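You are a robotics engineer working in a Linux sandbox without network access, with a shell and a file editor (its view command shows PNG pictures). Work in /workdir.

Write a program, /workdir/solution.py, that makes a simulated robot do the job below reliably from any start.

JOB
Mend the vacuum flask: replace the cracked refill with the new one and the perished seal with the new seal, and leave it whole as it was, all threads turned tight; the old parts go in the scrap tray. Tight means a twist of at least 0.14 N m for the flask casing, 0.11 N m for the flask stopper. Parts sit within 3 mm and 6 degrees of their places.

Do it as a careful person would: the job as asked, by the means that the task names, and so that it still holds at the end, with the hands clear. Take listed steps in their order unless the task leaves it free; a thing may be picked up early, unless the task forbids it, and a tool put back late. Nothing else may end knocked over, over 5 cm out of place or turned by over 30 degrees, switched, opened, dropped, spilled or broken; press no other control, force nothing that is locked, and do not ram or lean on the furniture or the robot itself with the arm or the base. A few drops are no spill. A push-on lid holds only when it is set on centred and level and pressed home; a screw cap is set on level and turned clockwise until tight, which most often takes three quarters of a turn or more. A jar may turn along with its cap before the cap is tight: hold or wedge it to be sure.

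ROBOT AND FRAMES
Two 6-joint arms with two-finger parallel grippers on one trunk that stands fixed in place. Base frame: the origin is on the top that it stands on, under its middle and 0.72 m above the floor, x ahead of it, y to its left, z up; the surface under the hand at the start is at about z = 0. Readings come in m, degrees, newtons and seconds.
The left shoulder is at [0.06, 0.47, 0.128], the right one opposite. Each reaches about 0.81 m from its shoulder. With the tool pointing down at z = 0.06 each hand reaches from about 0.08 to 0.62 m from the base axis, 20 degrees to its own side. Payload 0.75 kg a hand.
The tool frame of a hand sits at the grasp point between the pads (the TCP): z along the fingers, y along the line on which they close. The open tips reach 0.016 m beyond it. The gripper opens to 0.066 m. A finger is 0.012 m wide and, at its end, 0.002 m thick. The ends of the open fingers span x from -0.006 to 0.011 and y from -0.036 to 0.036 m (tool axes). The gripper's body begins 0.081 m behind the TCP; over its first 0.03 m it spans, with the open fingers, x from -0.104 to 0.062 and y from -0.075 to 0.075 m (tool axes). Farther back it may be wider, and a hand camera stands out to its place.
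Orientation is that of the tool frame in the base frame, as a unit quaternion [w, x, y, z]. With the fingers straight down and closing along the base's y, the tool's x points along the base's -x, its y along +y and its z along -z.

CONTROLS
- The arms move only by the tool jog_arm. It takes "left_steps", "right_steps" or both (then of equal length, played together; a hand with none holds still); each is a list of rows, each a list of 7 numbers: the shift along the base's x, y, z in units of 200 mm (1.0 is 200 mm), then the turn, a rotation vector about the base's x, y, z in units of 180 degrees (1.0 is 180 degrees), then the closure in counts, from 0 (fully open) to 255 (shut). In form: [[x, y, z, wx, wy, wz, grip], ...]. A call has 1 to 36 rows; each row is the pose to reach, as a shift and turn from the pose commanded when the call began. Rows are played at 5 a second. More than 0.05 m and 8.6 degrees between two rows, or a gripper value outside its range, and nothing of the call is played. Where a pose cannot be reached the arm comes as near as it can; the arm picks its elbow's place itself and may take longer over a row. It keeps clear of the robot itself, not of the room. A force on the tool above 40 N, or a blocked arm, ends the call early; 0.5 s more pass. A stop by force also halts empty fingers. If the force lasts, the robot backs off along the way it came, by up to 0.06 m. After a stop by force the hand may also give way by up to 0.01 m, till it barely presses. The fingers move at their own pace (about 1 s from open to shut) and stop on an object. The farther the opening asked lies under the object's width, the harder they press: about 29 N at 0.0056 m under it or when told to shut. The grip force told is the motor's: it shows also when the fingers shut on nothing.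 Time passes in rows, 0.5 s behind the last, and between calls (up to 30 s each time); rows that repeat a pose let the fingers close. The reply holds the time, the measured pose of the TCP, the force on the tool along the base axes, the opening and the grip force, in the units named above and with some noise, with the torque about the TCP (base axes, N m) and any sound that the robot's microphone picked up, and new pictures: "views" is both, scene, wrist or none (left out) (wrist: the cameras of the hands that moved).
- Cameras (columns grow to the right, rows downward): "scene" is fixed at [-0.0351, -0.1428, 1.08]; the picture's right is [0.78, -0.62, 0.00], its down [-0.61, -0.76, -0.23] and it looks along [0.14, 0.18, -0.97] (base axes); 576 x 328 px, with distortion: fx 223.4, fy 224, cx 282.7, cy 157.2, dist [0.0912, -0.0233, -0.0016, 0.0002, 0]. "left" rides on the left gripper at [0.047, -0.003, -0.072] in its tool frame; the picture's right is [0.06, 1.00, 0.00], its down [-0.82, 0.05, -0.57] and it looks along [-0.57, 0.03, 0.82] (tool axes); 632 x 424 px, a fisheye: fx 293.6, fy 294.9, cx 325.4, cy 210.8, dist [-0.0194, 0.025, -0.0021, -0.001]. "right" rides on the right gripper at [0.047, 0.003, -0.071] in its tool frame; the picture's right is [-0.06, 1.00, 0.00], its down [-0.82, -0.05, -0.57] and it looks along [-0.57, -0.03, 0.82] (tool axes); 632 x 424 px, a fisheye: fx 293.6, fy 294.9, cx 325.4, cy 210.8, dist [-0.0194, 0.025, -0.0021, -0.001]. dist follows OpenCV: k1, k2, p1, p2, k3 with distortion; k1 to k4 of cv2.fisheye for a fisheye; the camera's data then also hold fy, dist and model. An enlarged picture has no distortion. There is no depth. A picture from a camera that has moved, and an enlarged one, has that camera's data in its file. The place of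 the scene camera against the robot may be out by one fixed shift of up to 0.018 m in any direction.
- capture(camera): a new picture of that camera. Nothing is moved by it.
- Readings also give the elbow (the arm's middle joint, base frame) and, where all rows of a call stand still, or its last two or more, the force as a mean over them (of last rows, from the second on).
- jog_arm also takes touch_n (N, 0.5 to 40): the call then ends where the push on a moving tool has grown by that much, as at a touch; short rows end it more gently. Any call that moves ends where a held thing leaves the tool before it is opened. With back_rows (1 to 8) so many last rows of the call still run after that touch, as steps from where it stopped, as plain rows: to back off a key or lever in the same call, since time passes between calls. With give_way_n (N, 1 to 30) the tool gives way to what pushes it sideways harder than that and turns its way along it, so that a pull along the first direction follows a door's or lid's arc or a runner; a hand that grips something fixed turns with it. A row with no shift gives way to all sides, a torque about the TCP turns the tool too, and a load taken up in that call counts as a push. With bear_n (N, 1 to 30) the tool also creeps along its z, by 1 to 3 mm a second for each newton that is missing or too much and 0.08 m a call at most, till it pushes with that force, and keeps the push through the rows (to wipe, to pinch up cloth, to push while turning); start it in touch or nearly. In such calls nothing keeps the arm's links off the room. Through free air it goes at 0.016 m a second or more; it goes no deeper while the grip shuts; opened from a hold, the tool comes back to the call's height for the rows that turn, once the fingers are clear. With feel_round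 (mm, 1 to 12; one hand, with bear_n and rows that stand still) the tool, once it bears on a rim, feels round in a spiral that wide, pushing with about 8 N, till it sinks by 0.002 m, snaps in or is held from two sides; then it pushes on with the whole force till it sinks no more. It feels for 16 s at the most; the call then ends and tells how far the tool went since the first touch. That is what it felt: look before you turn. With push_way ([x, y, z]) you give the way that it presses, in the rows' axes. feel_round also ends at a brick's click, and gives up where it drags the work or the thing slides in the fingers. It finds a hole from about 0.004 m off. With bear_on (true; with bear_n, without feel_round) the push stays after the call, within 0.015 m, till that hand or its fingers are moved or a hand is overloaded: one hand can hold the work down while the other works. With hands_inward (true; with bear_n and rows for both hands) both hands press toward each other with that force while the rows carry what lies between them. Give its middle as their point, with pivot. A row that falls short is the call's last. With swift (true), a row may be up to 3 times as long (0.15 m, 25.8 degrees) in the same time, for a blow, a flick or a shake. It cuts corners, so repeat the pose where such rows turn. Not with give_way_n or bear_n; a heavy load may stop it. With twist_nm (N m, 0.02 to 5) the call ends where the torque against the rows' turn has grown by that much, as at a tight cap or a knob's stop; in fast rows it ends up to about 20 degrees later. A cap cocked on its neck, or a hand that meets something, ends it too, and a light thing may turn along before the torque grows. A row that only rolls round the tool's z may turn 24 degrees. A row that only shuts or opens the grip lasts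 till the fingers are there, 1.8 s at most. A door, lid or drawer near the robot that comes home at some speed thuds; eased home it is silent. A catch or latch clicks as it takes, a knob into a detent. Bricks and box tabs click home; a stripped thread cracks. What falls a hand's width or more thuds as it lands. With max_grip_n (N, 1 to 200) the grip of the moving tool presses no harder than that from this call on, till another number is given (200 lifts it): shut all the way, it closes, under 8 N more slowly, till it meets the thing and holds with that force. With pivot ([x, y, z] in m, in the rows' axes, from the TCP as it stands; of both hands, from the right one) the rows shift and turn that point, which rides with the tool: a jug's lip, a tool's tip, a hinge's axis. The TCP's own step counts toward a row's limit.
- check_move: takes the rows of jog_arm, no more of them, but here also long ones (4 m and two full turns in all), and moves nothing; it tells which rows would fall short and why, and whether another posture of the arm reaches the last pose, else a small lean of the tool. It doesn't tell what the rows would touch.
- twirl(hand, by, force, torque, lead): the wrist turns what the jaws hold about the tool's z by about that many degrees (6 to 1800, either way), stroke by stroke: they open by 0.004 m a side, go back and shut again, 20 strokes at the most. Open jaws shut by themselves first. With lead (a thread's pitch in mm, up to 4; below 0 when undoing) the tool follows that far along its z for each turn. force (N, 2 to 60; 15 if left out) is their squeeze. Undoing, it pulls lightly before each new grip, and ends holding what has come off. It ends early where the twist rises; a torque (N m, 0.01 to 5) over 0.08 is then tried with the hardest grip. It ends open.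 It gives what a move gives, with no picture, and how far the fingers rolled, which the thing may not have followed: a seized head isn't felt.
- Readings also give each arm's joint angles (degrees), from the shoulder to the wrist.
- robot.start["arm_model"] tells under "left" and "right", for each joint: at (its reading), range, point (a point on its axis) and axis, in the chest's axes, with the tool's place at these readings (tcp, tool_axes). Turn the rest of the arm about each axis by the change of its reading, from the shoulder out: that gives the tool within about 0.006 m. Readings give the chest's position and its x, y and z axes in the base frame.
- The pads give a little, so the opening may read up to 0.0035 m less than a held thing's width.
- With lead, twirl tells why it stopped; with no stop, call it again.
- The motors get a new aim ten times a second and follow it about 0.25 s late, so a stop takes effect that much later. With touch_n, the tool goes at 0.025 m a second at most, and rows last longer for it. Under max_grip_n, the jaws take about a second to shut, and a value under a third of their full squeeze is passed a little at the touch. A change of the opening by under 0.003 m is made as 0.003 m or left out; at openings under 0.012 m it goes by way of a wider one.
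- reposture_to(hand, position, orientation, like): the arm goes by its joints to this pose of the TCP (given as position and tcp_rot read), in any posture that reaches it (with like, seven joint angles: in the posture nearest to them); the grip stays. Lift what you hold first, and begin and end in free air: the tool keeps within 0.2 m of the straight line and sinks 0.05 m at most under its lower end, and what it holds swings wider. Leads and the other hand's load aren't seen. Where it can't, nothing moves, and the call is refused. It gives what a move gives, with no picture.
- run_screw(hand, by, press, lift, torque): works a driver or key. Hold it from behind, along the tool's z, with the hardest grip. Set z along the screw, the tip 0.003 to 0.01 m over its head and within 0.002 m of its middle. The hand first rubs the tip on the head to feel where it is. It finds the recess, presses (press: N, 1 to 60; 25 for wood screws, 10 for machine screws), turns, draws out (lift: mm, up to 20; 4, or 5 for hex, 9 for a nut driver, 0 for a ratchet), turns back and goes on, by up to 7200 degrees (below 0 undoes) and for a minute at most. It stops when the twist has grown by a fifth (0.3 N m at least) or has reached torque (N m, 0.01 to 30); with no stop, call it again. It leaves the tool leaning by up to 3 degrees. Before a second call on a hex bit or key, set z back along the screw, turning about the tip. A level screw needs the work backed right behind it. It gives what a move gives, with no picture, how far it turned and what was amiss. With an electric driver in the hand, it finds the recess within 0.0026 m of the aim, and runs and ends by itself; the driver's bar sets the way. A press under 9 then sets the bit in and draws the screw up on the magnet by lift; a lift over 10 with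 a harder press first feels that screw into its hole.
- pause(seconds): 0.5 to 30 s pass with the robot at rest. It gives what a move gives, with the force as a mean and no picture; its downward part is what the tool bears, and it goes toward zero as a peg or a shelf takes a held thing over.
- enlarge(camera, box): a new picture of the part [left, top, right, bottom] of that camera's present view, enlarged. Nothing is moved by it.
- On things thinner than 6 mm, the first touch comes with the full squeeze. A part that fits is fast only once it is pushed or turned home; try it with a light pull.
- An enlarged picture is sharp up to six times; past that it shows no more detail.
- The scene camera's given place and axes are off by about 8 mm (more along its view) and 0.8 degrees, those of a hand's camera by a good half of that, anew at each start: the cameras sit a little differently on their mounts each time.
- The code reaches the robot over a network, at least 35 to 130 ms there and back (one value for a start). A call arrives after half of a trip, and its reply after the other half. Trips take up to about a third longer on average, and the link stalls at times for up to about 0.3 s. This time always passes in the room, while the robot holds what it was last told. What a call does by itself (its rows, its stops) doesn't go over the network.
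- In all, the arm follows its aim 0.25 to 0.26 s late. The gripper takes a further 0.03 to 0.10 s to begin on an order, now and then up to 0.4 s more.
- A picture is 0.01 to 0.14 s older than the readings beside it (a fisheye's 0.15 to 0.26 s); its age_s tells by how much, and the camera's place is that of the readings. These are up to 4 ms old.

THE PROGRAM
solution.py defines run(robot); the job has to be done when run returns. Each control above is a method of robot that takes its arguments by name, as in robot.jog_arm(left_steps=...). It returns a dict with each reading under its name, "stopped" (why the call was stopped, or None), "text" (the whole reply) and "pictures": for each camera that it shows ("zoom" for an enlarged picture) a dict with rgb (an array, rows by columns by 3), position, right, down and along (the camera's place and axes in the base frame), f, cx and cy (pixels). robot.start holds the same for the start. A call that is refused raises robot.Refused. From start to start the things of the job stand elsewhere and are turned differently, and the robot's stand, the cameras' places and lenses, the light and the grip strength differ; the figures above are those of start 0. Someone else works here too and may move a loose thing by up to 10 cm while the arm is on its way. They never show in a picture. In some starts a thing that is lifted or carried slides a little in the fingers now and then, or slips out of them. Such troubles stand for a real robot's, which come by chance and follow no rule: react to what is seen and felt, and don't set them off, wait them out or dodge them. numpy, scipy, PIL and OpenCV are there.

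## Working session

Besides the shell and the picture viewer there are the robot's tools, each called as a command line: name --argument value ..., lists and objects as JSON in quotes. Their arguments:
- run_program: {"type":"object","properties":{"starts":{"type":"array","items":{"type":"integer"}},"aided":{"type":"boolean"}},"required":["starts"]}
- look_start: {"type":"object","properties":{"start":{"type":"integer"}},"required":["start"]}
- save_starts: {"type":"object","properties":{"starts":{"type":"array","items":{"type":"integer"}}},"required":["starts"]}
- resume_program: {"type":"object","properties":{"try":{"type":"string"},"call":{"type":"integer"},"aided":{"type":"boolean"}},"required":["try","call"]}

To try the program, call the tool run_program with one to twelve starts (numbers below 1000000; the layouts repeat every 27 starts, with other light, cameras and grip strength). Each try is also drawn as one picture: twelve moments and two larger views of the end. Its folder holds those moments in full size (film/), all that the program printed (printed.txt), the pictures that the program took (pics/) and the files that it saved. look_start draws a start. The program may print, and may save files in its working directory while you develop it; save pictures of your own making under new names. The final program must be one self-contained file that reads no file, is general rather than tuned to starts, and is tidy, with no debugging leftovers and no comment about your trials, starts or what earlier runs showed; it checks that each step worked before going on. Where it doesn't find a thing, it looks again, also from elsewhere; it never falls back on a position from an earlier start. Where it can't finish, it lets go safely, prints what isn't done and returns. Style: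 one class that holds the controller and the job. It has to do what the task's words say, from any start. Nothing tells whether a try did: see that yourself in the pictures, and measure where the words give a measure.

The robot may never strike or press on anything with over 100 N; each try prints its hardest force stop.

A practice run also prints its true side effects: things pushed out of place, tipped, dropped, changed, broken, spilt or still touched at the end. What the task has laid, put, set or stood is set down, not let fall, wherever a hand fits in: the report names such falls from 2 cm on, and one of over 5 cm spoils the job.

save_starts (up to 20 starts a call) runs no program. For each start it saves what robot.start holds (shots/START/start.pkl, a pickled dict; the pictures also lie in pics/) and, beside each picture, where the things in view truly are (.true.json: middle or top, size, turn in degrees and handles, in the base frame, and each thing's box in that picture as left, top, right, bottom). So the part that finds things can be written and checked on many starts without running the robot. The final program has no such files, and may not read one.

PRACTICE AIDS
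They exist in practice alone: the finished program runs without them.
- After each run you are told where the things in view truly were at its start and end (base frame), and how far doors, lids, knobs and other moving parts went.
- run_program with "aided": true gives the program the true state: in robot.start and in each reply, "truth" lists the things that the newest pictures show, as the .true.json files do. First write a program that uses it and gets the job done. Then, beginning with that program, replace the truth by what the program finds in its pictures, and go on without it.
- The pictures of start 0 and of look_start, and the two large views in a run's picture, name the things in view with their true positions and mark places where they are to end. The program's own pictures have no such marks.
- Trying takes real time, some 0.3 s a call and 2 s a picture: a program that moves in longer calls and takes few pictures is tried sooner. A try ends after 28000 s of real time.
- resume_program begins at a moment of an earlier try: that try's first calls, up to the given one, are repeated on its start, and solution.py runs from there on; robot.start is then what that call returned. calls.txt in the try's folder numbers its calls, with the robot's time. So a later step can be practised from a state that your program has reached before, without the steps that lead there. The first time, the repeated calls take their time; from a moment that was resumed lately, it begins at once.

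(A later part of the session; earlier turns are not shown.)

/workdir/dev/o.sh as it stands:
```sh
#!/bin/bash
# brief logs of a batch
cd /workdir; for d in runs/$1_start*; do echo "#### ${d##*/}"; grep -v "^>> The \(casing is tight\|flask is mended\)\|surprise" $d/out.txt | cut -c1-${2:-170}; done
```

```bash
cd /workdir; dev/o.sh 094 150 | grep -v "stage new refill\|travel ended off\|^| look\|REFUSED\|^>> \|route "; grep -v "peak\|^   T \|^  File\|^    \|Traceback" runs/094_start483/more.txt | sed -n 1,60p | cut -c1-170
```

```text
#### 094_start483
   [135] at stroke < unscrew_casing
   [168] at stroke < unscrew_casing
   [197] at stroke < unscrew_casing
   [216] fit l CASING 0.47 off [ 5.3 -1.1 -0.8] tilt [0.8 0.8]
   [216] fit l CASING 0.49 off [ 5.9 -3.9  3.1] tilt [ 1.  -0.1]
   [216] at reach_round < swing_back < stroke < unscrew_casing
#### 094_start491
   [415] rim missing 15 of 70
#### 094_start492
   !! [351] jog_arm ['stopped in row 1 (right hand): the force on the tool passed its limit at 45 N (the readings are from after the']
   [351] at play < nudge < glide < push_down < push_down < set_down < pass_on < pull_old_seal
   ~~ [418] perished seal moved [0.191, -0.308, 0.006] [0.108, -0.305, 0.006] tilt 0
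   [419] fit r OLD_SEAL 0.00 off [-0.1  0.9 -0.2] tilt [-0.  0.]
   [419] fit r OLD_SEAL 0.00 off [-3.1 -4.1  0.2] tilt [0.4 0.3]
#### 094_start493
   [433] rim missing 20 of 87
   [514] slid? REFILL best 0.81 0.82 1.60 off [  0.6   0.8 -15.8] swing 1
   [775] middle 0.59 off [ 1.3 -4. ] base z 30.8 tilt [-0.6  3.3] hand [ 2.4 -0.9  0.2]
#### 094_start494
   [417] rim missing 9 of 198
   !! [591] jog_arm ['stopped in row 6 (left hand): the held thing left the tool; the commanded pose is now the measured one']
   [591] at play < follow < travel < travel < bring < put_casing_on
   [613] fallen []
#### 094_start495
   [452] rim missing 5 of 99
#### 094_start496
   [409] rim missing 13 of 108
   [466] rim missing 1 of 23
#### 094_start497
   [429] rim missing 16 of 60
   [756] middle 0.00 off [ 9.7 -9. ] base z 29.1 tilt [-4.   2.5] hand [-10.9  12.6   2.1]
   !! [764] jog_arm ["right hand out of reach, approached as far as the arm can: row 1 (row 1: the arm can't take that pose from thi"]
#### 094_start498
   [476] rim missing 4 of 21
#### 094_start499
   [391] rim missing 5 of 99
#### 094_start500
#### 094_start501
   !! [383] jog_arm ['stopped in row 2 (left hand): the held thing left the tool; the commanded pose is now the measured one']
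   [383] at play < follow < travel < travel < over_tray < lay_in_tray < scrap_old_refill
   peak cracked refill [207.5 -10.    0. ] 0.11
   peak cracked refill [50. 80.  0.] 0.1
   peak cracked refill [242.5  27.5   0. ] 0.1
   peak cracked refill [215. 250.   0.] 0.08
   peak cracked refill [172.5  50.    0. ] 0.08
   peak cracked refill [160.  35.   0.] 0.13
   peak cracked refill [237.5  65.    0. ] 0.11
   [403] fallen [(np.float64(0.64), [184.0, -2.0, 24.0], 53), (np.float64(0.8), [179.0, -7.0, 24.0], -132), (np.float64(0.56), [191.0, 7.0, 24.0], -13
   [406] fallen [(np.float64(0.74), [176.0, -12.0, 24.0], -131)]
   [419] fallen [(np.float64(0.8), [176.0, -12.0, 24.0], -131)]
   ~~ [474] perished seal moved [0.309, -0.096, 0.006] [0.325, -0.127, 0.006] tilt 0
   ~~ [475] perished seal moved [0.325, -0.127, 0.006] [0.342, -0.158, 0.006] tilt 0
   [476] fit l OLD_SEAL 0.00 off [-0.7 -4.5 -0.4] tilt [ 0. -0.]
   [476] fit l OLD_SEAL 0.00 off [ -4.7 -17.5   2.2] tilt [-0.6  1.4]
   peak perished seal [ 242.5 -325.     0. ] 0.08
   peak perished seal [ 197.5 -240.     0. ] 0.07
== saved look_around at call 40 t=63.2
   [43] fit l FLASK 0.88 off [-2.   1.7  2.1] tilt [ 0.5 -0.4]
   [46] fit l REFILL 0.77 off [ 2.6 -1.2  1.6] tilt [ 0.3 -1.1]
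== saved look_closely at call 46 t=102.1
   [49] fit l FLASK 0.88 off [-1.8 -0.7 -0.6] tilt [0.2 0. ]
   [53] fit l FLASK 0.90 off [ 0.3 -0.  -0.2] tilt [0. 0.]
[61] grip l p=[120.2  18.3 134. ] z=[ 0.2 -0.1] F=[-1.0, -1.3, 7.8] T=[0.28, 0.06, -0.02] o=0.0607 gf=32.9
   [65] load l sees FLASK 0.86 0.83 off [-0.2  0.   0.1] tilt [-1.1 -0.2] was [-1.1 -0.3]
[78] pushed True off [ 0.   0.6 51. ] l p=[265.2 160.4 135. ] z=[ 0.1 -0.3] F=[-2.1, 1.7, 0.0] T=[-0.15, -0.17, -0.01] o=0.0607 gf=32.5
   [86] fit l FLASK 0.90 off [-1.3  0.   0.5] tilt [-0.2  0.1]
   [89] fit r FLASK 0.92 off [ 2.  -1.5  5.9] tilt [ 0.5 -0.2]
   [97] fit r FLASK 0.93 off [-0.3 -0.3  0.1] tilt [ 0.1 -0. ]
[107] grip r p=[262.3 163.7  15.9] z=[-27.7  41.1] F=[0.0, -0.3, -0.4] T=[-0.02, 0.16, 0.16] o=0.0607 gf=32.6
   [112] casing edge 23.9
== saved grip_flask at call 112 t=174.5
   [114] casing edge 23.9
   [117] casing edge 23.9
   [122] fit l CASING 0.94 off [0.5 2.3 0.2] tilt [-0.2 -0.2]
   [132] middle 0.97 off [0.9 3.1] base z 24.2 tilt [-0.1 -0.1] hand [-1.2 -0.4 -0.8]
>> unscrew_casing: a hand has lost the flask
RuntimeError: a hand has lost the flask

   [135] at stroke < unscrew_casing
[135]  l p=[259.9 160.9 138.3] z=[0.3 1.7] F=[-5.5, 3.7, -2.7] T=[0.19, -0.07, -0.25] o=0.0555 gf=32.4
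[135]  r p=[267.  164.6  17.9] z=[-27.6  41.7] F=[1.5, -1.2, 5.5] T=[-0.21, 0.44, 0.29] o=0.0611 gf=33.1
   [145] casing edge 23.5
   [148] casing edge 23.7
   [153] fit l CASING 0.95 off [4.2 0.  0.7] tilt [-0.  -0.6]
   [165] middle 0.90 off [3.3 0.9] base z 25.3 tilt [0.1 0.5] hand [ 1.  -1.9 -0.9]
>> unscrew_casing: a hand has lost the flask
RuntimeError: a hand has lost the flask

   [168] at stroke < unscrew_casing
[168]  l p=[256.8 160.1 136.9] z=[0.3 2. ] F=[-5.9, 5.8, -2.7] T=[-0.06, 0.04, -0.25] o=0.0466 gf=33.2
[168]  r p=[277.3 158.7  17.5] z=[-26.7  42.2] F=[3.1, -3.3, 4.5] T=[0.26, 0.47, 0.25] o=0.0611 gf=32.7
   [178] casing edge 24.5
   [181] casing edge 24.5
   [185] fit l CASING 0.94 off [ 5.8 -2.6 -0.6] tilt [0.1 0.3]
   [195] middle 0.87 off [1.  0.7] base z 24.2 tilt [0.2 0.3] hand [ 4.1 -2.8 -0.6]
>> unscrew_casing: a hand has lost the flask
RuntimeError: a hand has lost the flask

   [197] at stroke < unscrew_casing
[197]  l p=[253.9 161.9 135.7] z=[0.4 1.9] F=[-6.1, 6.9, -0.2] T=[0.06, -0.25, -0.46] o=0.0462 gf=28.7
[197]  r p=[274.2 160.   17.2] z=[-27.2  42. ] F=[0.8, -7.9, 4.9] T=[0.18, 0.56, 0.59] o=0.0607 gf=31.8
   [207] casing edge 23.3
   [210] casing edge 23.4
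   [216] fit l CASING 0.47 off [ 5.3 -1.1 -0.8] tilt [0.8 0.8]
   [216] fit l CASING 0.49 off [ 5.9 -3.9  3.1] tilt [ 1.  -0.1]
>> unscrew_casing: the casing is no longer in its place
RuntimeError: the casing is no longer in its place

   [216] at reach_round < swing_back < stroke < unscrew_casing
[216]  l p=[261.6 158.5 218.1] z=[0.1 0.1] F=[0.3, -1.4, 0.6] T=[-0.04, 0.02, 0.0] o=0.0659 gf=0.1
[216]  r p=[260.7 166.2  16.6] z=[-27.8  41.5] F=[0.5, -2.4, 3.6] T=[-0.13, -0.05, 0.02] o=0.0607 gf=31.5
== saved set_loads_down at call 224 t=302.7
   [226] travel ended off [ 0.  3. -6.  0.  3. -2.] at [ 25. -28.  91.  -2. 118. -65.]
== saved give_up at call 226 t=311.6
>> Not done: unscrew_casing, park_casing, pull_old_seal, scrap_old_refill, scrap_old_seal, fit_new_refill, fit_new_seal, put_casing_on, tighten_casing, finish
| look_around 40, look_closely 46, grip_flask 112, set_loads_down 224, give_up 226 | calls 226 t 311.6
```

```bash
cd /workdir; ls; wc -l src/*.py; cat src/g_skills.py
```

```text
dev
layouts.pkl
look.sh
mont.py
out.txt
pics
runs
shots
solution.py
src
src_v1
src_v10
src_v11
src_v12
src_v13
src_v14
src_v2
src_v3
src_v4
src_v5
src_v6
src_v7
src_v8
src_v9
start0
t1.py
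t10.py
t2.py
t3.py
t4.py
t5.py
t6.py
t7.py
t8.py
t9.py
tools_sum.py
v
    56 src/a_head.py
    88 src/b_parts.py
   331 src/c_geom.py
   138 src/d_map.py
   653 src/e_ctrl.py
   126 src/f_plan.py
   715 src/g_skills.py
  2107 total

    # ---- Handling ----

    def hold(self, hand, thing, base, axis=UP, shape=None, square=False):
        """Notes that the hand carries a part whose base is there; the pads square up one that hangs between them."""
        shape, (point, axes) = shape or thing.shape, self.pose(hand)
        base, axis = (base - point) @ axes, axis @ axes
        if square and not shape.aside.any():
            base, axis = base * [1, 0, 1], unit(axis * [1, 0, 1])
        end = min(shape.radius, shape.height / 2)
        middles = base + np.outer(np.linspace(end, shape.height - end, 5), axis) + PINCH
        hand.load = Record(thing=thing, shape=shape, base=base, axis=axis,
                           balls=np.column_stack([middles, [shape.radius] * 5]))

    def check_load(self, hand):
        """Makes sure that the load is still there, and sees whether it has slid or swung in the fingers."""
        shape = hand.load.shape
        self.require(self.feels(hand, shape), f"the {hand.load.thing.name} has slipped from the fingers")
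        if not self.sight_load(hand, hand, shape.height if shape is REFILL else shape.grip):
            self.sight_slid_load(hand)

    @staticmethod
    def load_dip(hand):
        """How far the fingers dip when the load is upright."""
        dip = np.degrees(np.arctan2(-hand.load.axis[2], -hand.load.axis[0]))
        return 90 if abs(dip - 90) < 12 else dip

    def feels(self, hand, shape):
        """Whether the fingers are shut on something as wide as this part."""
        return hand.closure == SHUT and shape.widths[0] < self.opening(hand) < shape.widths[1]

    def carries(self, hand, thing):
        return hand.load is not None and hand.load.thing is thing

    def held_foot(self):
        return self.load_pose(self.holder)[0]

    def upright(self, hand, base, axes):
        """The hand's pose, in about this attitude, that has the load upright with its base at a place."""
        axes = turned(np.cross(axes @ hand.load.axis, UP)) @ axes
        return base - axes @ hand.load.base, axes

    def at_work(self, roll=0):
        """The worker's attitude over the work spot, clear of the holder."""
        return attitude(self.work.bearing + 180 + roll)

    def park(self, hand, may_ask=True):
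        """Takes the hand back to its own side; true if it had to move."""
        point = np.array([0.22, 0.4 * hand.mirror, SAFE_HEIGHT])
        away = np.linalg.norm(self.pose(hand)[0] - point) > 0.03
        if away:
            self.travel(hand, point, attitude(-90 * hand.mirror), may_ask)
        return away

    def make_way_for(self, hand):
        """Parks the other hand unless that is at work on something; true if it has moved."""
        other = self.other(hand)
        return not other.load and other.closure == OPEN and self.park(other, may_ask=False)

    def find(self, hand, thing, axes=None, dips=ANY_DIP):
        """Brings the hand over a standing thing and measures its place; one that is not there is searched for."""
        for _ in range(3):
            if thing.standing:
                facing = self.plan_pick(hand, thing, dips).axes if axes is None else axes
                self.travel(hand, self.way_in(thing, facing)[0], facing)
                if self.measure(hand, thing):
                    return
            self.search(hand, thing)
            if thing.lying:
                self.pick_fallen(hand, thing)
                self.put_aside(hand)
        raise RuntimeError(f"the {thing.name} can't be made out")

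    def reach_round(self, hand, thing, axes):
        """Takes the open fingers from over a thing that was just found down to where they grip it."""
        self.travel(hand, self.way_in(thing, axes)[0], axes)
        self.settle(hand, self.way_in(thing, axes)[1], axes, 0.0015)
        self.require(self.measure(hand, thing), f"the {thing.name} is no longer in its place")
        self.grip(hand, thing.shape.gape)
        self.settle(hand, self.way_in(thing, axes)[1], axes)
        self.go_straight(hand, self.way_in(thing, axes)[2], axes, step=0.01 if thing.shape.aside.any() else 0.02)

    def lift(self, hand, thing, base, axis=UP):
        """Shuts the fingers on a thing whose base is there and lifts it a little."""
        self.grip(hand, 0, thing.shape.squeeze)
        self.require(self.feels(hand, thing.shape), f"the fingers missed the {thing.name}")
        self.hold(hand, thing, base, axis, square=True)
        thing.standing, thing.lying = False, None
        self.rise(hand, self.pose(hand)[0][2] + 0.02)

    def pick(self, hand, thing, dips=(90,)):
        """Takes a standing thing that was just found."""
        plan = self.plan_pick(hand, thing, dips)
        self.require(plan.risk < 6, f"there is no room to take the {thing.name}")
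        self.reach_round(hand, thing, plan.axes)
        self.lift(hand, thing, thing.place)

    def pick_fallen(self, hand, thing):
        """Takes a part that lies on its side, with the fingers leaning toward its base so that it can be stood up."""
        shape, found = thing.shape, thing.lying
        dips = np.tile([120, 110, 100, 90], 2)
        alongs = np.repeat([shape.grip, 0.085], 4) - shape.height / 2
        grips = found.middle + np.outer(alongs, found.axis) - 0.007 * UP
        risks = self.risk(hand, grips, attitude(bearing_of(found.axis), dips)) + 0.01 * (120 - dips) - 10 * alongs
        best = risks.argmin()
        self.require(risks[best] < 12, f"there is no room to take the fallen {thing.name}")
        self.travel(hand, grips[best] + 0.1 * UP, attitude(bearing_of(found.axis), dips[best]))
        for height in (shape.radius + 0.02, 0):
            ends = found.middle + np.outer([-0.5, 0.5], found.axis * shape.height)
            view = self.close_up(hand, ends, shape.radius + 0.015)
            found = match_fallen_closely(view, shape, found.middle, found.axis)
            self.debug_fallen(thing, [found])
            self.require(found.share > 0.25, f"the fallen {thing.name} is no longer in its place")
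            grip = found.middle + found.axis * alongs[best] - 0.007 * UP
            axes = attitude(bearing_of(found.axis), dips[best])
            self.settle(hand, grip + (shape.radius + 0.02) * UP, axes)
            self.go_straight(hand, grip + height * UP, axes)
        self.lift(hand, thing, found.middle - found.axis * shape.height / 2, found.axis)
        self.rise(hand, 0.1)

    def lift_off(self, hand):
        """Takes a load that is over the flask straight up till it is seen to be clear of it."""
        for _ in range(5):
            base = self.load_pose(hand)[0]
            short = self.flask.shape.height + 0.024 - base[2]
            if not self.flask.standing or apart(base, self.flask.place) > 0.03 or short < 0.008:
                return
            aim = self.flask.place + UP * (base[2] + short)
            self.go_straight(hand, *self.upright(hand, aim, self.pose(hand)[1]), 0.004)
            self.check_load(hand)

    def withdraw(self, hand, height):
        """Takes open fingers up to a height; from round a wide part they first step aside, so as not to brush it."""
        point, axes = self.pose(hand)
        if any(thing.standing and thing.shape.stand_back and apart(point, thing.place) < 0.012
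               and point[2] < thing.shape.height for thing in self.things):
            self.go_straight(hand, point + 0.024 * np.cross(UP, axes[:, 1]) + 0.008 * UP, axes, 0.004, 0.03)
        self.rise(hand, height)

    def let_go(self, hand, width=None):
        """Opens the fingers and takes them up clear of the load; a seal that clings to one is stripped off it."""
        shape, (base, axis), (point, axes) = hand.load.shape, self.load_pose(hand), self.pose(hand)
        clear = base[2] + shape.height * max(axis[2], 0) + 0.025 + 0.05 * np.hypot(*axis[:2])
        self.grip(hand, width or shape.gape)
        hand.load = None
        self.withdraw(hand, clear)
        for _ in range(3 if shape.aside.any() else 0):
            self.grip(hand, 0, shape.squeeze)
            if not self.feels(hand, shape):
                break
            self.debug_clings(hand)
            self.go_straight(hand, point + 0.004 * UP, axes)
            self.grip(hand, shape.gape)
            self.push_down(hand, point - 0.007 * UP, axes, step=0.002)
            self.withdraw(hand, clear)
        self.grip(hand, WIDEST)

    def bring(self, hand, base, axes):
        """Carries the load till it hangs upright with its base at a place, and checks it there."""
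        self.travel(hand, *self.upright(hand, base, axes))
        self.check_load(hand)
        self.require(self.load_pose(hand)[1][2] > 0.98, f"the {hand.load.thing.name} has swung in the fingers")

    def set_down(self, hand, plan):
        """Carries the load to the planned spot and stands it there."""
        thing = hand.load.thing
        self.bring(hand, plan.spot + 0.025 * UP, plan.axes)
        point, axes = self.upright(hand, plan.spot, plan.axes)
        for force in (4, 10):
            bears = self.push_down(hand, np.r_[point[:2], max(point[2] - 0.05, -0.002)], axes, force)
            if self.load_pose(hand)[0][2] < 0.008:
                break
        self.require(bears and self.feels(hand, hand.load.shape), f"the {thing.name} didn't meet the table")
        self.put(thing, self.load_pose(hand)[0] * [1, 1, 0], 0.003)
        self.let_go(hand)

    def put_aside(self, hand, good=0.0):
        """Stands the load where it is out of the way and easily taken again."""
        self.lift_off(hand)
        self.set_down(hand, self.choose_spot(hand, self.load_pose(hand)[0], self.hindrance, good))

    def make_room(self, *things):
        """The worker moves those of the waiting parts that stand in the way of the work, or are hard to take."""
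        hand = self.worker
        for thing in things:
            if not thing.standing:
                self.find(hand, thing)
            if self.waiting_risks(self.work)[thing.name] > self.moving_risk(thing):
                self.find(hand, thing)
                self.pick(hand, thing, ANY_DIP)
                self.put_aside(hand)

    def fetch(self, thing):
        """The worker takes a waiting part from straight above; one that stands or sits badly is moved first."""
        hand = self.worker
        self.take_hold(FOOT_HOLD, self.flask)
        if self.carries(hand, thing) and (self.load_dip(hand) != 90 or hand.load.base[2] > thing.shape.grip + 0.015):
            self.put_aside(hand)
        if self.carries(hand, thing):
            return
        self.find(hand, thing)
        if self.plan_pick(hand, thing).risk > self.plan_pick(hand, thing, ANY_DIP).risk + 2 * MOVING_RISK:
            self.pick(hand, thing, ANY_DIP)
            self.put_aside(hand)
            self.find(hand, thing)
        if not self.holder.load:
            self.make_room(thing)
            self.take_hold(FOOT_HOLD, self.flask)
            self.find(hand, thing)
        self.require(self.holder.load, "the holder had to leave the flask")
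        self.pick(hand, thing)

    def arrange(self):
        """Stands the flask where both hands can work on it, and the waiting parts out of their way."""
        hand, flask = self.worker, self.flask
        if hand.load:
            self.put_aside(hand)
        for thing in [part for part in self.waiting() if not part.standing] + [flask]:
            self.find(hand, thing)
        self.work = self.choose_work_spot()
        if apart(self.work.spot, flask.place) > 0.005:
            self.pick(hand, flask, ANY_DIP)
            flask.place[:] = self.work.spot
            self.set_down(hand, Record(**vars(self.plan_pick(hand, flask, [self.load_dip(hand)])), spot=self.work.spot))
        self.make_room(*self.waiting())
        self.find(hand, flask, self.at_work())
        self.require(apart(flask.place, self.work.spot) < 0.015, "the flask is not on the work spot")

    def take_hold(self, hold, thing):
        """Has the holder grip a part of the flask, after the worker has seen to it that this stands well."""
        hand, flask = self.worker, self.flask
        if self.carries(self.holder, thing):
            return
        in_order = all(part.standing for part in self.waiting()) and not hand.load
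        if in_order:
            self.find(hand, flask, self.at_work() if self.holder.load else None)
        if not in_order or apart(flask.place, self.work.spot) > 0.015:
            self.back_out()
            self.arrange()
        if flask.shape is not SEALED:
            self.park(hand)
        self.take_from_side(hold, thing)

    def take_from_side(self, hold, thing):
        """The holder looks at what stands on the work spot, comes in level and grips a part of it."""
        hand, flask, way = self.holder, self.flask, toward(self.work.bearing)
        axes = attitude(self.work.bearing, hold.dip)
        self.back_out()
        first, second, last = (UP * (hold.height + up) - back * way for back, up in SIDE_WAY)
        self.travel(hand, flask.place + first, axes)
        self.require(self.measure(hand, flask), "the flask is no longer in its place")
        self.settle(hand, flask.place + second, axes, 0.0015)
        self.require(self.measure(hand, flask), "the flask is no longer in its place")
        self.go_straight(hand, flask.place + last, axes)
        self.grip(hand, 0, hold.shape.squeeze)
        self.require(self.feels(hand, hold.shape), f"the holder missed the {thing.name}")
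        self.lean_down(hand)
        if flask.shape is FOOT:
            self.measure(hand, flask)
        self.hold(hand, thing, flask.place + UP * hold.base, shape=hold.shape)
        self.holder_rest = self.joints(hand)

    def back_out(self):
        """If the holder is at the flask, it opens and leaves the way it came."""
        hand = self.holder
        point, axes = self.pose(hand)
        if apart(point, self.flask.place) < 0.04 and point[2] < 0.16:
            self.grip(hand, WIDEST)
            hand.load = None
            self.go_straight(hand, point - 0.065 * toward(self.work.bearing) + 0.025 * UP, axes, 0.004, 0.03)

    def send_holder_off(self):
        """The holder leaves the flask for its own side, so that nothing is hidden by it or leans on it."""
        if self.work:
            self.back_out()
            self.make_way_for(self.worker)

    def swing_back(self, way):
        """With the worker's fingers open round the casing, the holder rights the foot and the worker swings back."""
        hand, flask = self.worker, self.flask
        self.grip(hand, WIDEST)
< truncated lines 328-445 >
...SAFE_HEIGHT - 0.02)
            self.find_own_fingers(hand)
            self.park(hand)
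        for stations in (STATIONS, MORE_STATIONS):
            for hand in self.hands:
                self.overviews += self.survey(hand, stations)
                self.park(hand)
            self.take_stock()
            missing = [thing.name for thing in (self.flask, self.refill, self.seal) if not thing.standing]
            missing += ["scrap tray"] * int(self.tray.merit < 0.1)
            if not missing:
                break
        self.require(not missing, "not found: " + ", ".join(missing))

    def look_closely(self):
        """The new refill mirrors what is round it, so from afar something else may have been taken for it."""
        for thing in (self.flask, self.refill):
            self.find(self.worker, thing)

    def grip_flask(self):
        self.arrange()
        self.take_from_side(FOOT_HOLD, self.flask)
        self.closed_height = self.casing_height()

    def pull_casing(self):
        """Tries whether light pulls lift the casing from the foot; the worker then carries it."""
        hand, holder, flask = self.worker, self.holder, self.flask
        if not self.feels(hand, CASING):
            self.swing_back(0)
            self.grip(hand, 0)
        point, axes = self.pose(hand)
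        self.nudge(hand, UP * 0.02, step=0.004)
        height = self.casing_height()
        if height < self.closed_height + 0.01:
            self.nudge(hand, -UP * 0.02, step=0.004)
            return False
        # If it was the foot that slid up in the holder's fingers, a second pull shows that, and it is taken anew.
        self.nudge(hand, UP * 0.022, step=0.004)
        if self.casing_height(0.08) < height + 0.005 or not self.feels(holder, FOOT):
            self.nudge(hand, -UP * 0.022, step=0.004)
            self.grip(holder, WIDEST)
            self.settle(holder, *self.pose(holder, self.holder_rest))
            self.push_down(hand, point - 0.01 * UP, axes)
            self.grip(holder, 0)
            self.lean_down(holder)
            return False
        self.hold(hand, self.casing, self.pose(hand)[0] - UP * (FLASK.grip - THREAD_START), square=True)
        flask.shape = SEALED
        self.put(flask, flask.place, 0.003)
        self.lean_down(holder)
        return True

    def unscrew_casing(self):
        """Turns the casing off stroke by stroke, till it can be lifted."""
        self.take_hold(FOOT_HOLD, self.flask)
        for _ in range(24):
            loose = self.casing_height() > self.closed_height + 0.004
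            if loose and self.pull_casing():
                return
            self.stroke(1, twist_nm=0.35 if loose else 2.0)
        raise RuntimeError("the casing doesn't come off")

    def park_casing(self):
        hand = self.worker
        if self.flask.shape is FLASK:
            self.unscrew_casing()
        if self.carries(hand, self.casing):
            self.put_aside(hand, self.hindrance())
        else:
            self.make_room(self.casing)

    def pull_old_seal(self):
        """The holder keeps the old refill down while the worker pulls the seal off its neck."""
        hand, flask = self.worker, self.flask
        if flask.shape is SEALED:
            self.take_hold(REFILL_HOLD, self.old_refill)
            axes = self.at_work()
            self.reach_round(hand, flask, axes)
            self.grip(hand, 0)
            self.require(self.feels(hand, OLD_SEAL), "the fingers missed the perished seal")
            point, (held, held_axes) = self.pose(hand)[0], self.pose(self.holder)
            for _ in range(14):
                self.glide(self.holder, held - 0.002 * UP, held_axes)
                self.glide(hand, point + 0.007 * UP, axes)
                pulled = (self.pose(hand)[0] - point - self.pose(self.holder)[0] + held)[2]
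                if pulled > 0.0045:
                    break
            self.settle(self.holder, held, held_axes, 0.002)
            self.require(pulled > 0.0045, "the perished seal doesn't come off")
            self.hold(hand, self.old_seal, flask.place + UP * SEAL_SEAT + self.pose(hand)[0] - point)
            flask.shape = UNSEALED
        if hand.load:
            self.pass_on(self.old_seal, ANY_DIP, 2 * MOVING_RISK)
        self.place_tray([view for view in self.overviews if view.hand is self.holder], 0, 0.03)
        self.tray_side = min((1, -1), key=lambda side: self.plan_tray(REFILL_LINES[0] * side, 0, 100).risk
                             + self.plan_tray(SEAL_LINES[0] * side, 90, 90).risk)

    def pass_on(self, thing, dips, at_most=np.inf):
        """The worker stands its load where the holder can take it at one of these dips, unless that costs more."""
        hand = self.worker
        self.lift_off(hand)
        self.set_down(hand, self.choose_spot(
            hand, self.flask.place, lambda: min(self.plan_pick(self.holder, thing, dips, others=[]).risk, at_most)))

    def take_for_scrap(self, thing, dips):
        """Gets an old part into the holder's hand from wherever it is; false if it turns up in the tray."""
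        holder, worker = self.holder, self.worker
        if not holder.load and not worker.load:
            nearest = min(self.hands, key=lambda hand: self.reach_of(hand, thing.place))
            if not thing.standing:
                self.search(nearest, thing)
            if not (thing.standing or thing.lying):
                return False
            if thing.lying:
                self.pick_fallen(nearest, thing)
            elif self.plan_pick(holder, thing, dips, others=[]).risk > 2 * MOVING_RISK:
                self.find(worker, thing)
                self.pick(worker, thing, ANY_DIP)
        if worker.load:
            self.pass_on(thing, dips)
        self.park(worker)
        if not holder.load:
            self.find(holder, thing, dips=dips)
            self.pick(holder, thing, dips)
        return True

    def scrap_old_refill(self):
        hand, flask = self.holder, self.flask
        if flask.shape is UNSEALED:
            self.take_hold(REFILL_HOLD, self.old_refill)
            flask.shape = FOOT
        if self.take_for_scrap(self.old_refill, (10, 30)):
            self.lift_off(hand)
            self.lay_in_tray(REFILL_LINES, 0)
        if (self.old_refill.place - self.tray.place) @ toward(self.tray.bearing + 90) * self.tray_side < -0.005:
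            self.tray_side *= -1

    def scrap_old_seal(self):
        if self.take_for_scrap(self.old_seal, ANY_DIP):
            self.lay_in_tray(SEAL_LINES, 90)

    def fit_new_refill(self):
        hand, flask = self.worker, self.flask
        self.refitting = True
        if flask.shape is FOOT:
            self.fetch(self.refill)
            self.bring(hand, flask.place + UP * 0.075, self.at_work())
            self.lower_on_foot(SOCKET_FLOOR, self.at_work())
            self.let_go(hand)
            flask.shape = UNSEALED
        self.confirm(self.refill, FOOT)

    def confirm(self, thing, without):
        """The worker makes sure that a part which it has just fitted is there, and measures the flask with it."""
        hand, flask = self.worker, self.flask
        self.put(flask, flask.place, 0.002)
        self.travel(hand, self.way_in(flask, self.at_work())[0], self.at_work())
        self.require(self.has_on(hand, thing, without), f"the {thing.name} is not on the flask")
        self.require(self.measure(hand, flask), f"the {thing.name} doesn't sit as it should")

    def lower_on_neck(self):
        """Sets the new seal on the refill's neck, which it looks at past the seal."""
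        hand, flask, axes = self.worker, self.flask, self.at_work()
        for offset in ([0, 0, 0], [0, 0, 0], [0.0012, 0, 0], [-0.0012, 0, 0], [0, 0.0012, 0], [0, -0.0012, 0]):
            self.lift_off(hand)
            self.bring(hand, flask.place + UP * 0.183, axes)
            self.measure(hand, flask)
            self.go_straight(hand, *self.upright(hand, flask.place + offset + UP * 0.163, axes), step=0.01)
            self.push_down(hand, *self.upright(hand, flask.place + offset + UP * SEAL_SEAT, axes), step=0.002)
            self.check_load(hand)
            base, axis = self.load_pose(hand)
            self.debug_neck(base, axis)
            if base[2] < SEAL_SEAT + 0.0073 and axis[2] > 0.99:
                return
        raise RuntimeError("the new seal doesn't go onto the neck")

    def fit_new_seal(self):
        hand, flask = self.worker, self.flask
        if flask.shape is UNSEALED:
            self.fetch(self.seal)
            self.lower_on_neck()
            self.let_go(hand)
            flask.shape = SEALED
        self.require(any(self.press_top(0.029, force, roll) < 0.0013 for force, roll in ((17, 0), (27, 30), (27, -30))),
                     "the new seal doesn't go home")
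        self.confirm(self.seal, UNSEALED)

    def put_casing_on(self):
        hand, flask, axes = self.worker, self.flask, self.at_work(STROKE / 2)
        if flask.shape is FLASK:
            return
        self.fetch(self.casing)
        self.lift_off(hand)
        self.bring(hand, flask.place + UP * 0.185, axes)
        self.settle(hand, *self.upright(hand, flask.place + UP * 0.178, axes))
        self.require(not self.push_down(hand, *self.upright(hand, flask.place + UP * 0.14, axes), step=0.006),
                     "the casing meets the seal")
        self.go_straight(hand, *self.upright(hand, flask.place + UP * 0.08, axes), 0.002)
        self.check_load(hand)
        self.lower_on_foot(THREAD_START, axes)
        self.nudge(hand, -0.003 * UP)
        self.roll(hand, -STROKE)
        self.put(flask, self.load_pose(hand)[0] * [1, 1, 0], 0.001)
        flask.shape, hand.load = FLASK, None

    def tighten_casing(self):
        """Turns the casing down till the twist rises, and then in small steps against its stop."""
        self.put_casing_on()
        self.take_hold(FOOT_HOLD, self.flask)
        tight = any(self.stroke(-1, twist_nm=0.2) and self.nip_up() for _ in range(30))
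        self.require(tight, "the casing doesn't get tight")
        if self.casing_height() > self.closed_height + 0.0018:
            self.unscrew_casing()
            raise RuntimeError("the casing got tight before it was home")

    def finish(self):
        """Checks that the flask stands whole with its cup home, and takes the hands clear."""
        hand, flask = self.worker, self.flask
        self.grip(hand, WIDEST)
        self.withdraw(hand, FLASK.height + HOVER)
        self.put(flask, flask.place, 0.003)
        self.find(hand, flask, self.at_work())
        self.require(self.press_top(0.03, 12) < 0.002, "the cup stands proud")
        self.back_out()
        self.put(flask, flask.place, 0.003)
        self.find(hand, flask, self.at_work())
        for hand in (self.worker, self.holder):
            self.park(hand)

    def has_on(self, hand, thing, without):
        """Looks whether a part is on the flask, or whether that has the given shape without it, and notes which."""
        flask = self.flask
        view = self.close_up(hand, flask.place + np.outer([0, thing.stage.height + 0.01], UP), 0.04)
        shares = [match(view, shape, flask.place, UP, loosely(0.004, 1.5)).share for shape in (thing.stage, without)]
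        self.debug_stage(view, thing, shares)
        flask.shape = without if shares[1] > max(shares[0], 0.55) else thing.stage
        thing.place[:] = flask.place
        return flask.shape is thing.stage

    def recover(self):
        """After a step went wrong: takes empty hands up and clear, and notes what has left the fingers."""
        self.call("pause", seconds=1.0)
        for hand in self.hands:
            if hand.load and self.feels(hand, hand.load.shape):
                if hand is self.worker:
                    self.check_load(hand)
                continue
            lost, base = (hand.load.thing, self.load_pose(hand)[0]) if hand.load else (None, None)
            hand.load = None
            if hand is self.holder and self.work:
                self.back_out()
            self.grip(hand, WIDEST if self.opening(hand) > 0.03 else 0.022)
            self.withdraw(hand, FLASK.height + 0.03)
            self.grip(hand, WIDEST)
            if lost:
                print(f"The {lost.name} has left the {hand.side} hand.")
                over_flask = lost.stage and apart(base, self.flask.place) < 0.025
                if over_flask:
                    self.travel(hand, *self.lookout(hand))
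                if not (over_flask and self.has_on(hand, lost, self.flask.shape)):
                    lost.place[:] = base * [1, 1, 0]
                    self.send_holder_off()

    def lookout(self, hand):
        """A pose from which the hand sees the whole flask, even with its casing loose."""
        if hand is self.worker:
            return self.flask.place + 0.25 * UP + 0.03 * toward(self.work.bearing), self.at_work()
        return self.flask.place + 0.14 * UP - 0.09 * toward(self.work.bearing), attitude(self.work.bearing, 45)

    def set_loads_down(self):
        for hand in self.hands:
            if hand.load:
                self.put_aside(hand)

    def give_up(self):
        """Sets down what the hands carry, right below them if need be, and takes them clear."""
        if self.work:
            self.back_out()
        self.attempt(self.set_loads_down, 2)
        for hand in self.hands:
            if hand.load:
                point, axes = self.pose(hand)
                self.push_down(hand, point * [1, 1, 0], axes, step=0.006)
                self.let_go(hand)
        for hand in self.hands:
            self.park(hand)

    def attempt(self, step, tries=4):
        """Runs a step, and again after recovering if it fails; true once it has worked."""
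        for _ in range(tries):
            try:
                if self.in_trouble:
                    self.recover()
                self.in_trouble = False
                step()
                self.obstacles.clear()
                return True
            except Exception as trouble:
                print(f"{step.__name__}: {trouble}")
                self.debug_trouble()
                self.in_trouble = True
        return False

    def mend(self):
        scrapping = [self.scrap_old_refill, self.scrap_old_seal]
        steps = [self.look_around, self.look_closely, self.grip_flask, self.unscrew_casing, self.park_casing,
                 self.pull_old_seal, *scrapping, self.fit_new_refill, self.fit_new_seal, self.put_casing_on,
                 self.tighten_casing, self.finish]
        for step in list(steps):
            if self.attempt(step):
                steps.remove(step)
                continue
            self.attempt(self.give_up, 2)
            # The flask can still be mended with an old part astray.
            if step not in scrapping or self.flask.shape is not FOOT:
                break
        print("Not done: " + ", ".join(step.__name__ for step in steps) if steps else "The flask is mended.")
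```

```bash
cd /workdir; sed -n 325,448p src/g_skills.py
```

```text
        raise RuntimeError(f"the {name} doesn't go home on the foot")

    def press_top(self, width, force, roll=0):
        """Presses on top of the flask with the fingertips; tells how much higher than it should it stands then."""
        hand, top, axes = self.worker, self.flask.place + UP * self.flask.shape.height, self.at_work(roll)
        self.grip(hand, width)
        self.settle(hand, top + 0.01 * UP, axes)
        self.push_down(hand, top - 0.006 * UP, axes, force)
        proud = self.pose(hand)[0][2] - top[2]
        self.rise(hand, top[2] + max(proud, 0) + HOVER)
        self.grip(hand, WIDEST)
        return proud

    def place_tray(self, views, least, most):
        """Finds the tray in these views; its new place counts if that is between so far from the old one."""
        if not views:
            return
        found = find_tray([self.place_view(view) for view in views], apart(map_points(), self.tray.place) < most)
        if found.merit > 0.12 and apart(found.place, self.tray.place) >= least:
            found.bearing += 180 * round((self.tray.bearing - found.bearing) / 180)
            self.tray = found

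    def tray_in_place(self):
        """Whether the holder, from just over the tray, sees an edge wherever the rim should show."""
        near_edge, seen = edges_from_above(self.overview(self.holder), TRAY_RIM - 0.004)
        rim = seen & (np.abs(gap_to_tray(self.tray, map_points()) + 0.003) < 0.002)
        self.debug_rim((rim & ~near_edge).sum(), rim.sum())
        return (rim & near_edge).sum() >= 0.8 * rim.sum()

    def over_tray(self, aside, turn):
        """Takes the holder's load over a line along the tray; gives the hand's pose in which it would rest there."""
        hand, load = self.holder, self.holder.load
        plan = self.plan_tray(aside * self.tray_side, turn, 90 * (load.shape is REFILL) + self.load_dip(hand))
        axis = plan.axes @ load.axis
        middle = plan.spot + UP * (load.shape.height / 2 * abs(axis[2]) + load.shape.radius * np.hypot(*axis[:2]))
        point = middle - axis * load.shape.height / 2 - plan.axes @ load.base
        self.travel(hand, point + 0.055 * UP, plan.axes)
        self.settle(hand, point + 0.055 * UP, plan.axes, 0.002)
        return point, plan.axes

    def lower_in_tray(self, point, axes):
        """The holder lowers its load into the tray; true if it rests on the floor, else it is lifted again."""
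        hand, load = self.holder, self.holder.load
        for height, force, step in ((0.02, 4, 0.006), (-0.012, 4, 0.003), (-0.012, 10, 0.003)):
            bears = self.push_down(hand, point + height * UP, axes, force, step)
            self.require(self.feels(hand, load.shape), f"the {load.thing.name} has slipped from the fingers")
            if bears and self.pose(hand)[0][2] < point[2] + 0.012:
                return True
        self.rise(hand, point[2] + 0.06)
        self.check_load(hand)
        return False

    def lay_in_tray(self, asides, turn):
        """The holder lays its load on the first of these lines along the tray that is free, and sees it lie there."""
        hand, thing, shape = self.holder, self.holder.load.thing, self.holder.load.shape
        for doubted in (False, True):
            self.over_tray(asides[0], turn)
            if doubted or not self.tray_in_place():
                print("Looking for the scrap tray.")
                self.place_tray(self.look_round(hand, self.tray.place), 0.012, 0.15)
            if any(self.lower_in_tray(*self.over_tray(aside, turn)) for aside in asides):
                break
        else:
            raise RuntimeError(f"the {thing.name} doesn't get down to the floor of the tray")
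        thing.place[:] = self.pose(hand)[0] * [1, 1, 0]
        self.let_go(hand, min(shape.gape, 2 * shape.radius + 0.012))
        views = self.survey(hand, STATIONS[:4])
        self.place_tray(views, 0.035, 0.15)
        self.require(self.in_tray(thing, views), f"the {thing.name} is not in the tray")

    # ---- The job ----

    def look_around(self):
        for hand in self.hands:
            self.rise(hand, SAFE_HEIGHT - 0.02)
            self.find_own_fingers(hand)
            self.park(hand)
        for stations in (STATIONS, MORE_STATIONS):
            for hand in self.hands:
                self.overviews += self.survey(hand, stations)
                self.park(hand)
            self.take_stock()
            missing = [thing.name for thing in (self.flask, self.refill, self.seal) if not thing.standing]
            missing += ["scrap tray"] * int(self.tray.merit < 0.1)
            if not missing:
                break
        self.require(not missing, "not found: " + ", ".join(missing))

    def look_closely(self):
        """The new refill mirrors what is round it, so from afar something else may have been taken for it."""
        for thing in (self.flask, self.refill):
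            self.find(self.worker, thing)

    def grip_flask(self):
        self.arrange()
        self.take_from_side(FOOT_HOLD, self.flask)
        self.closed_height = self.casing_height()

    def pull_casing(self):
        """Tries whether light pulls lift the casing from the foot; the worker then carries it."""
        hand, holder, flask = self.worker, self.holder, self.flask
        if not self.feels(hand, CASING):
            self.swing_back(0)
            self.grip(hand, 0)
        point, axes = self.pose(hand)
        self.nudge(hand, UP * 0.02, step=0.004)
        height = self.casing_height()
        if height < self.closed_height + 0.01:
            self.nudge(hand, -UP * 0.02, step=0.004)
            return False
        # If it was the foot that slid up in the holder's fingers, a second pull shows that, and it is taken anew.
        self.nudge(hand, UP * 0.022, step=0.004)
        if self.casing_height(0.08) < height + 0.005 or not self.feels(holder, FOOT):
            self.nudge(hand, -UP * 0.022, step=0.004)
            self.grip(holder, WIDEST)
            self.settle(holder, *self.pose(holder, self.holder_rest))
            self.push_down(hand, point - 0.01 * UP, axes)
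            self.grip(holder, 0)
            self.lean_down(holder)
            return False
        self.hold(hand, self.casing, self.pose(hand)[0] - UP * (FLASK.grip - THREAD_START), square=True)
        flask.shape = SEALED
        self.put(flask, flask.place, 0.003)
        self.lean_down(holder)
```

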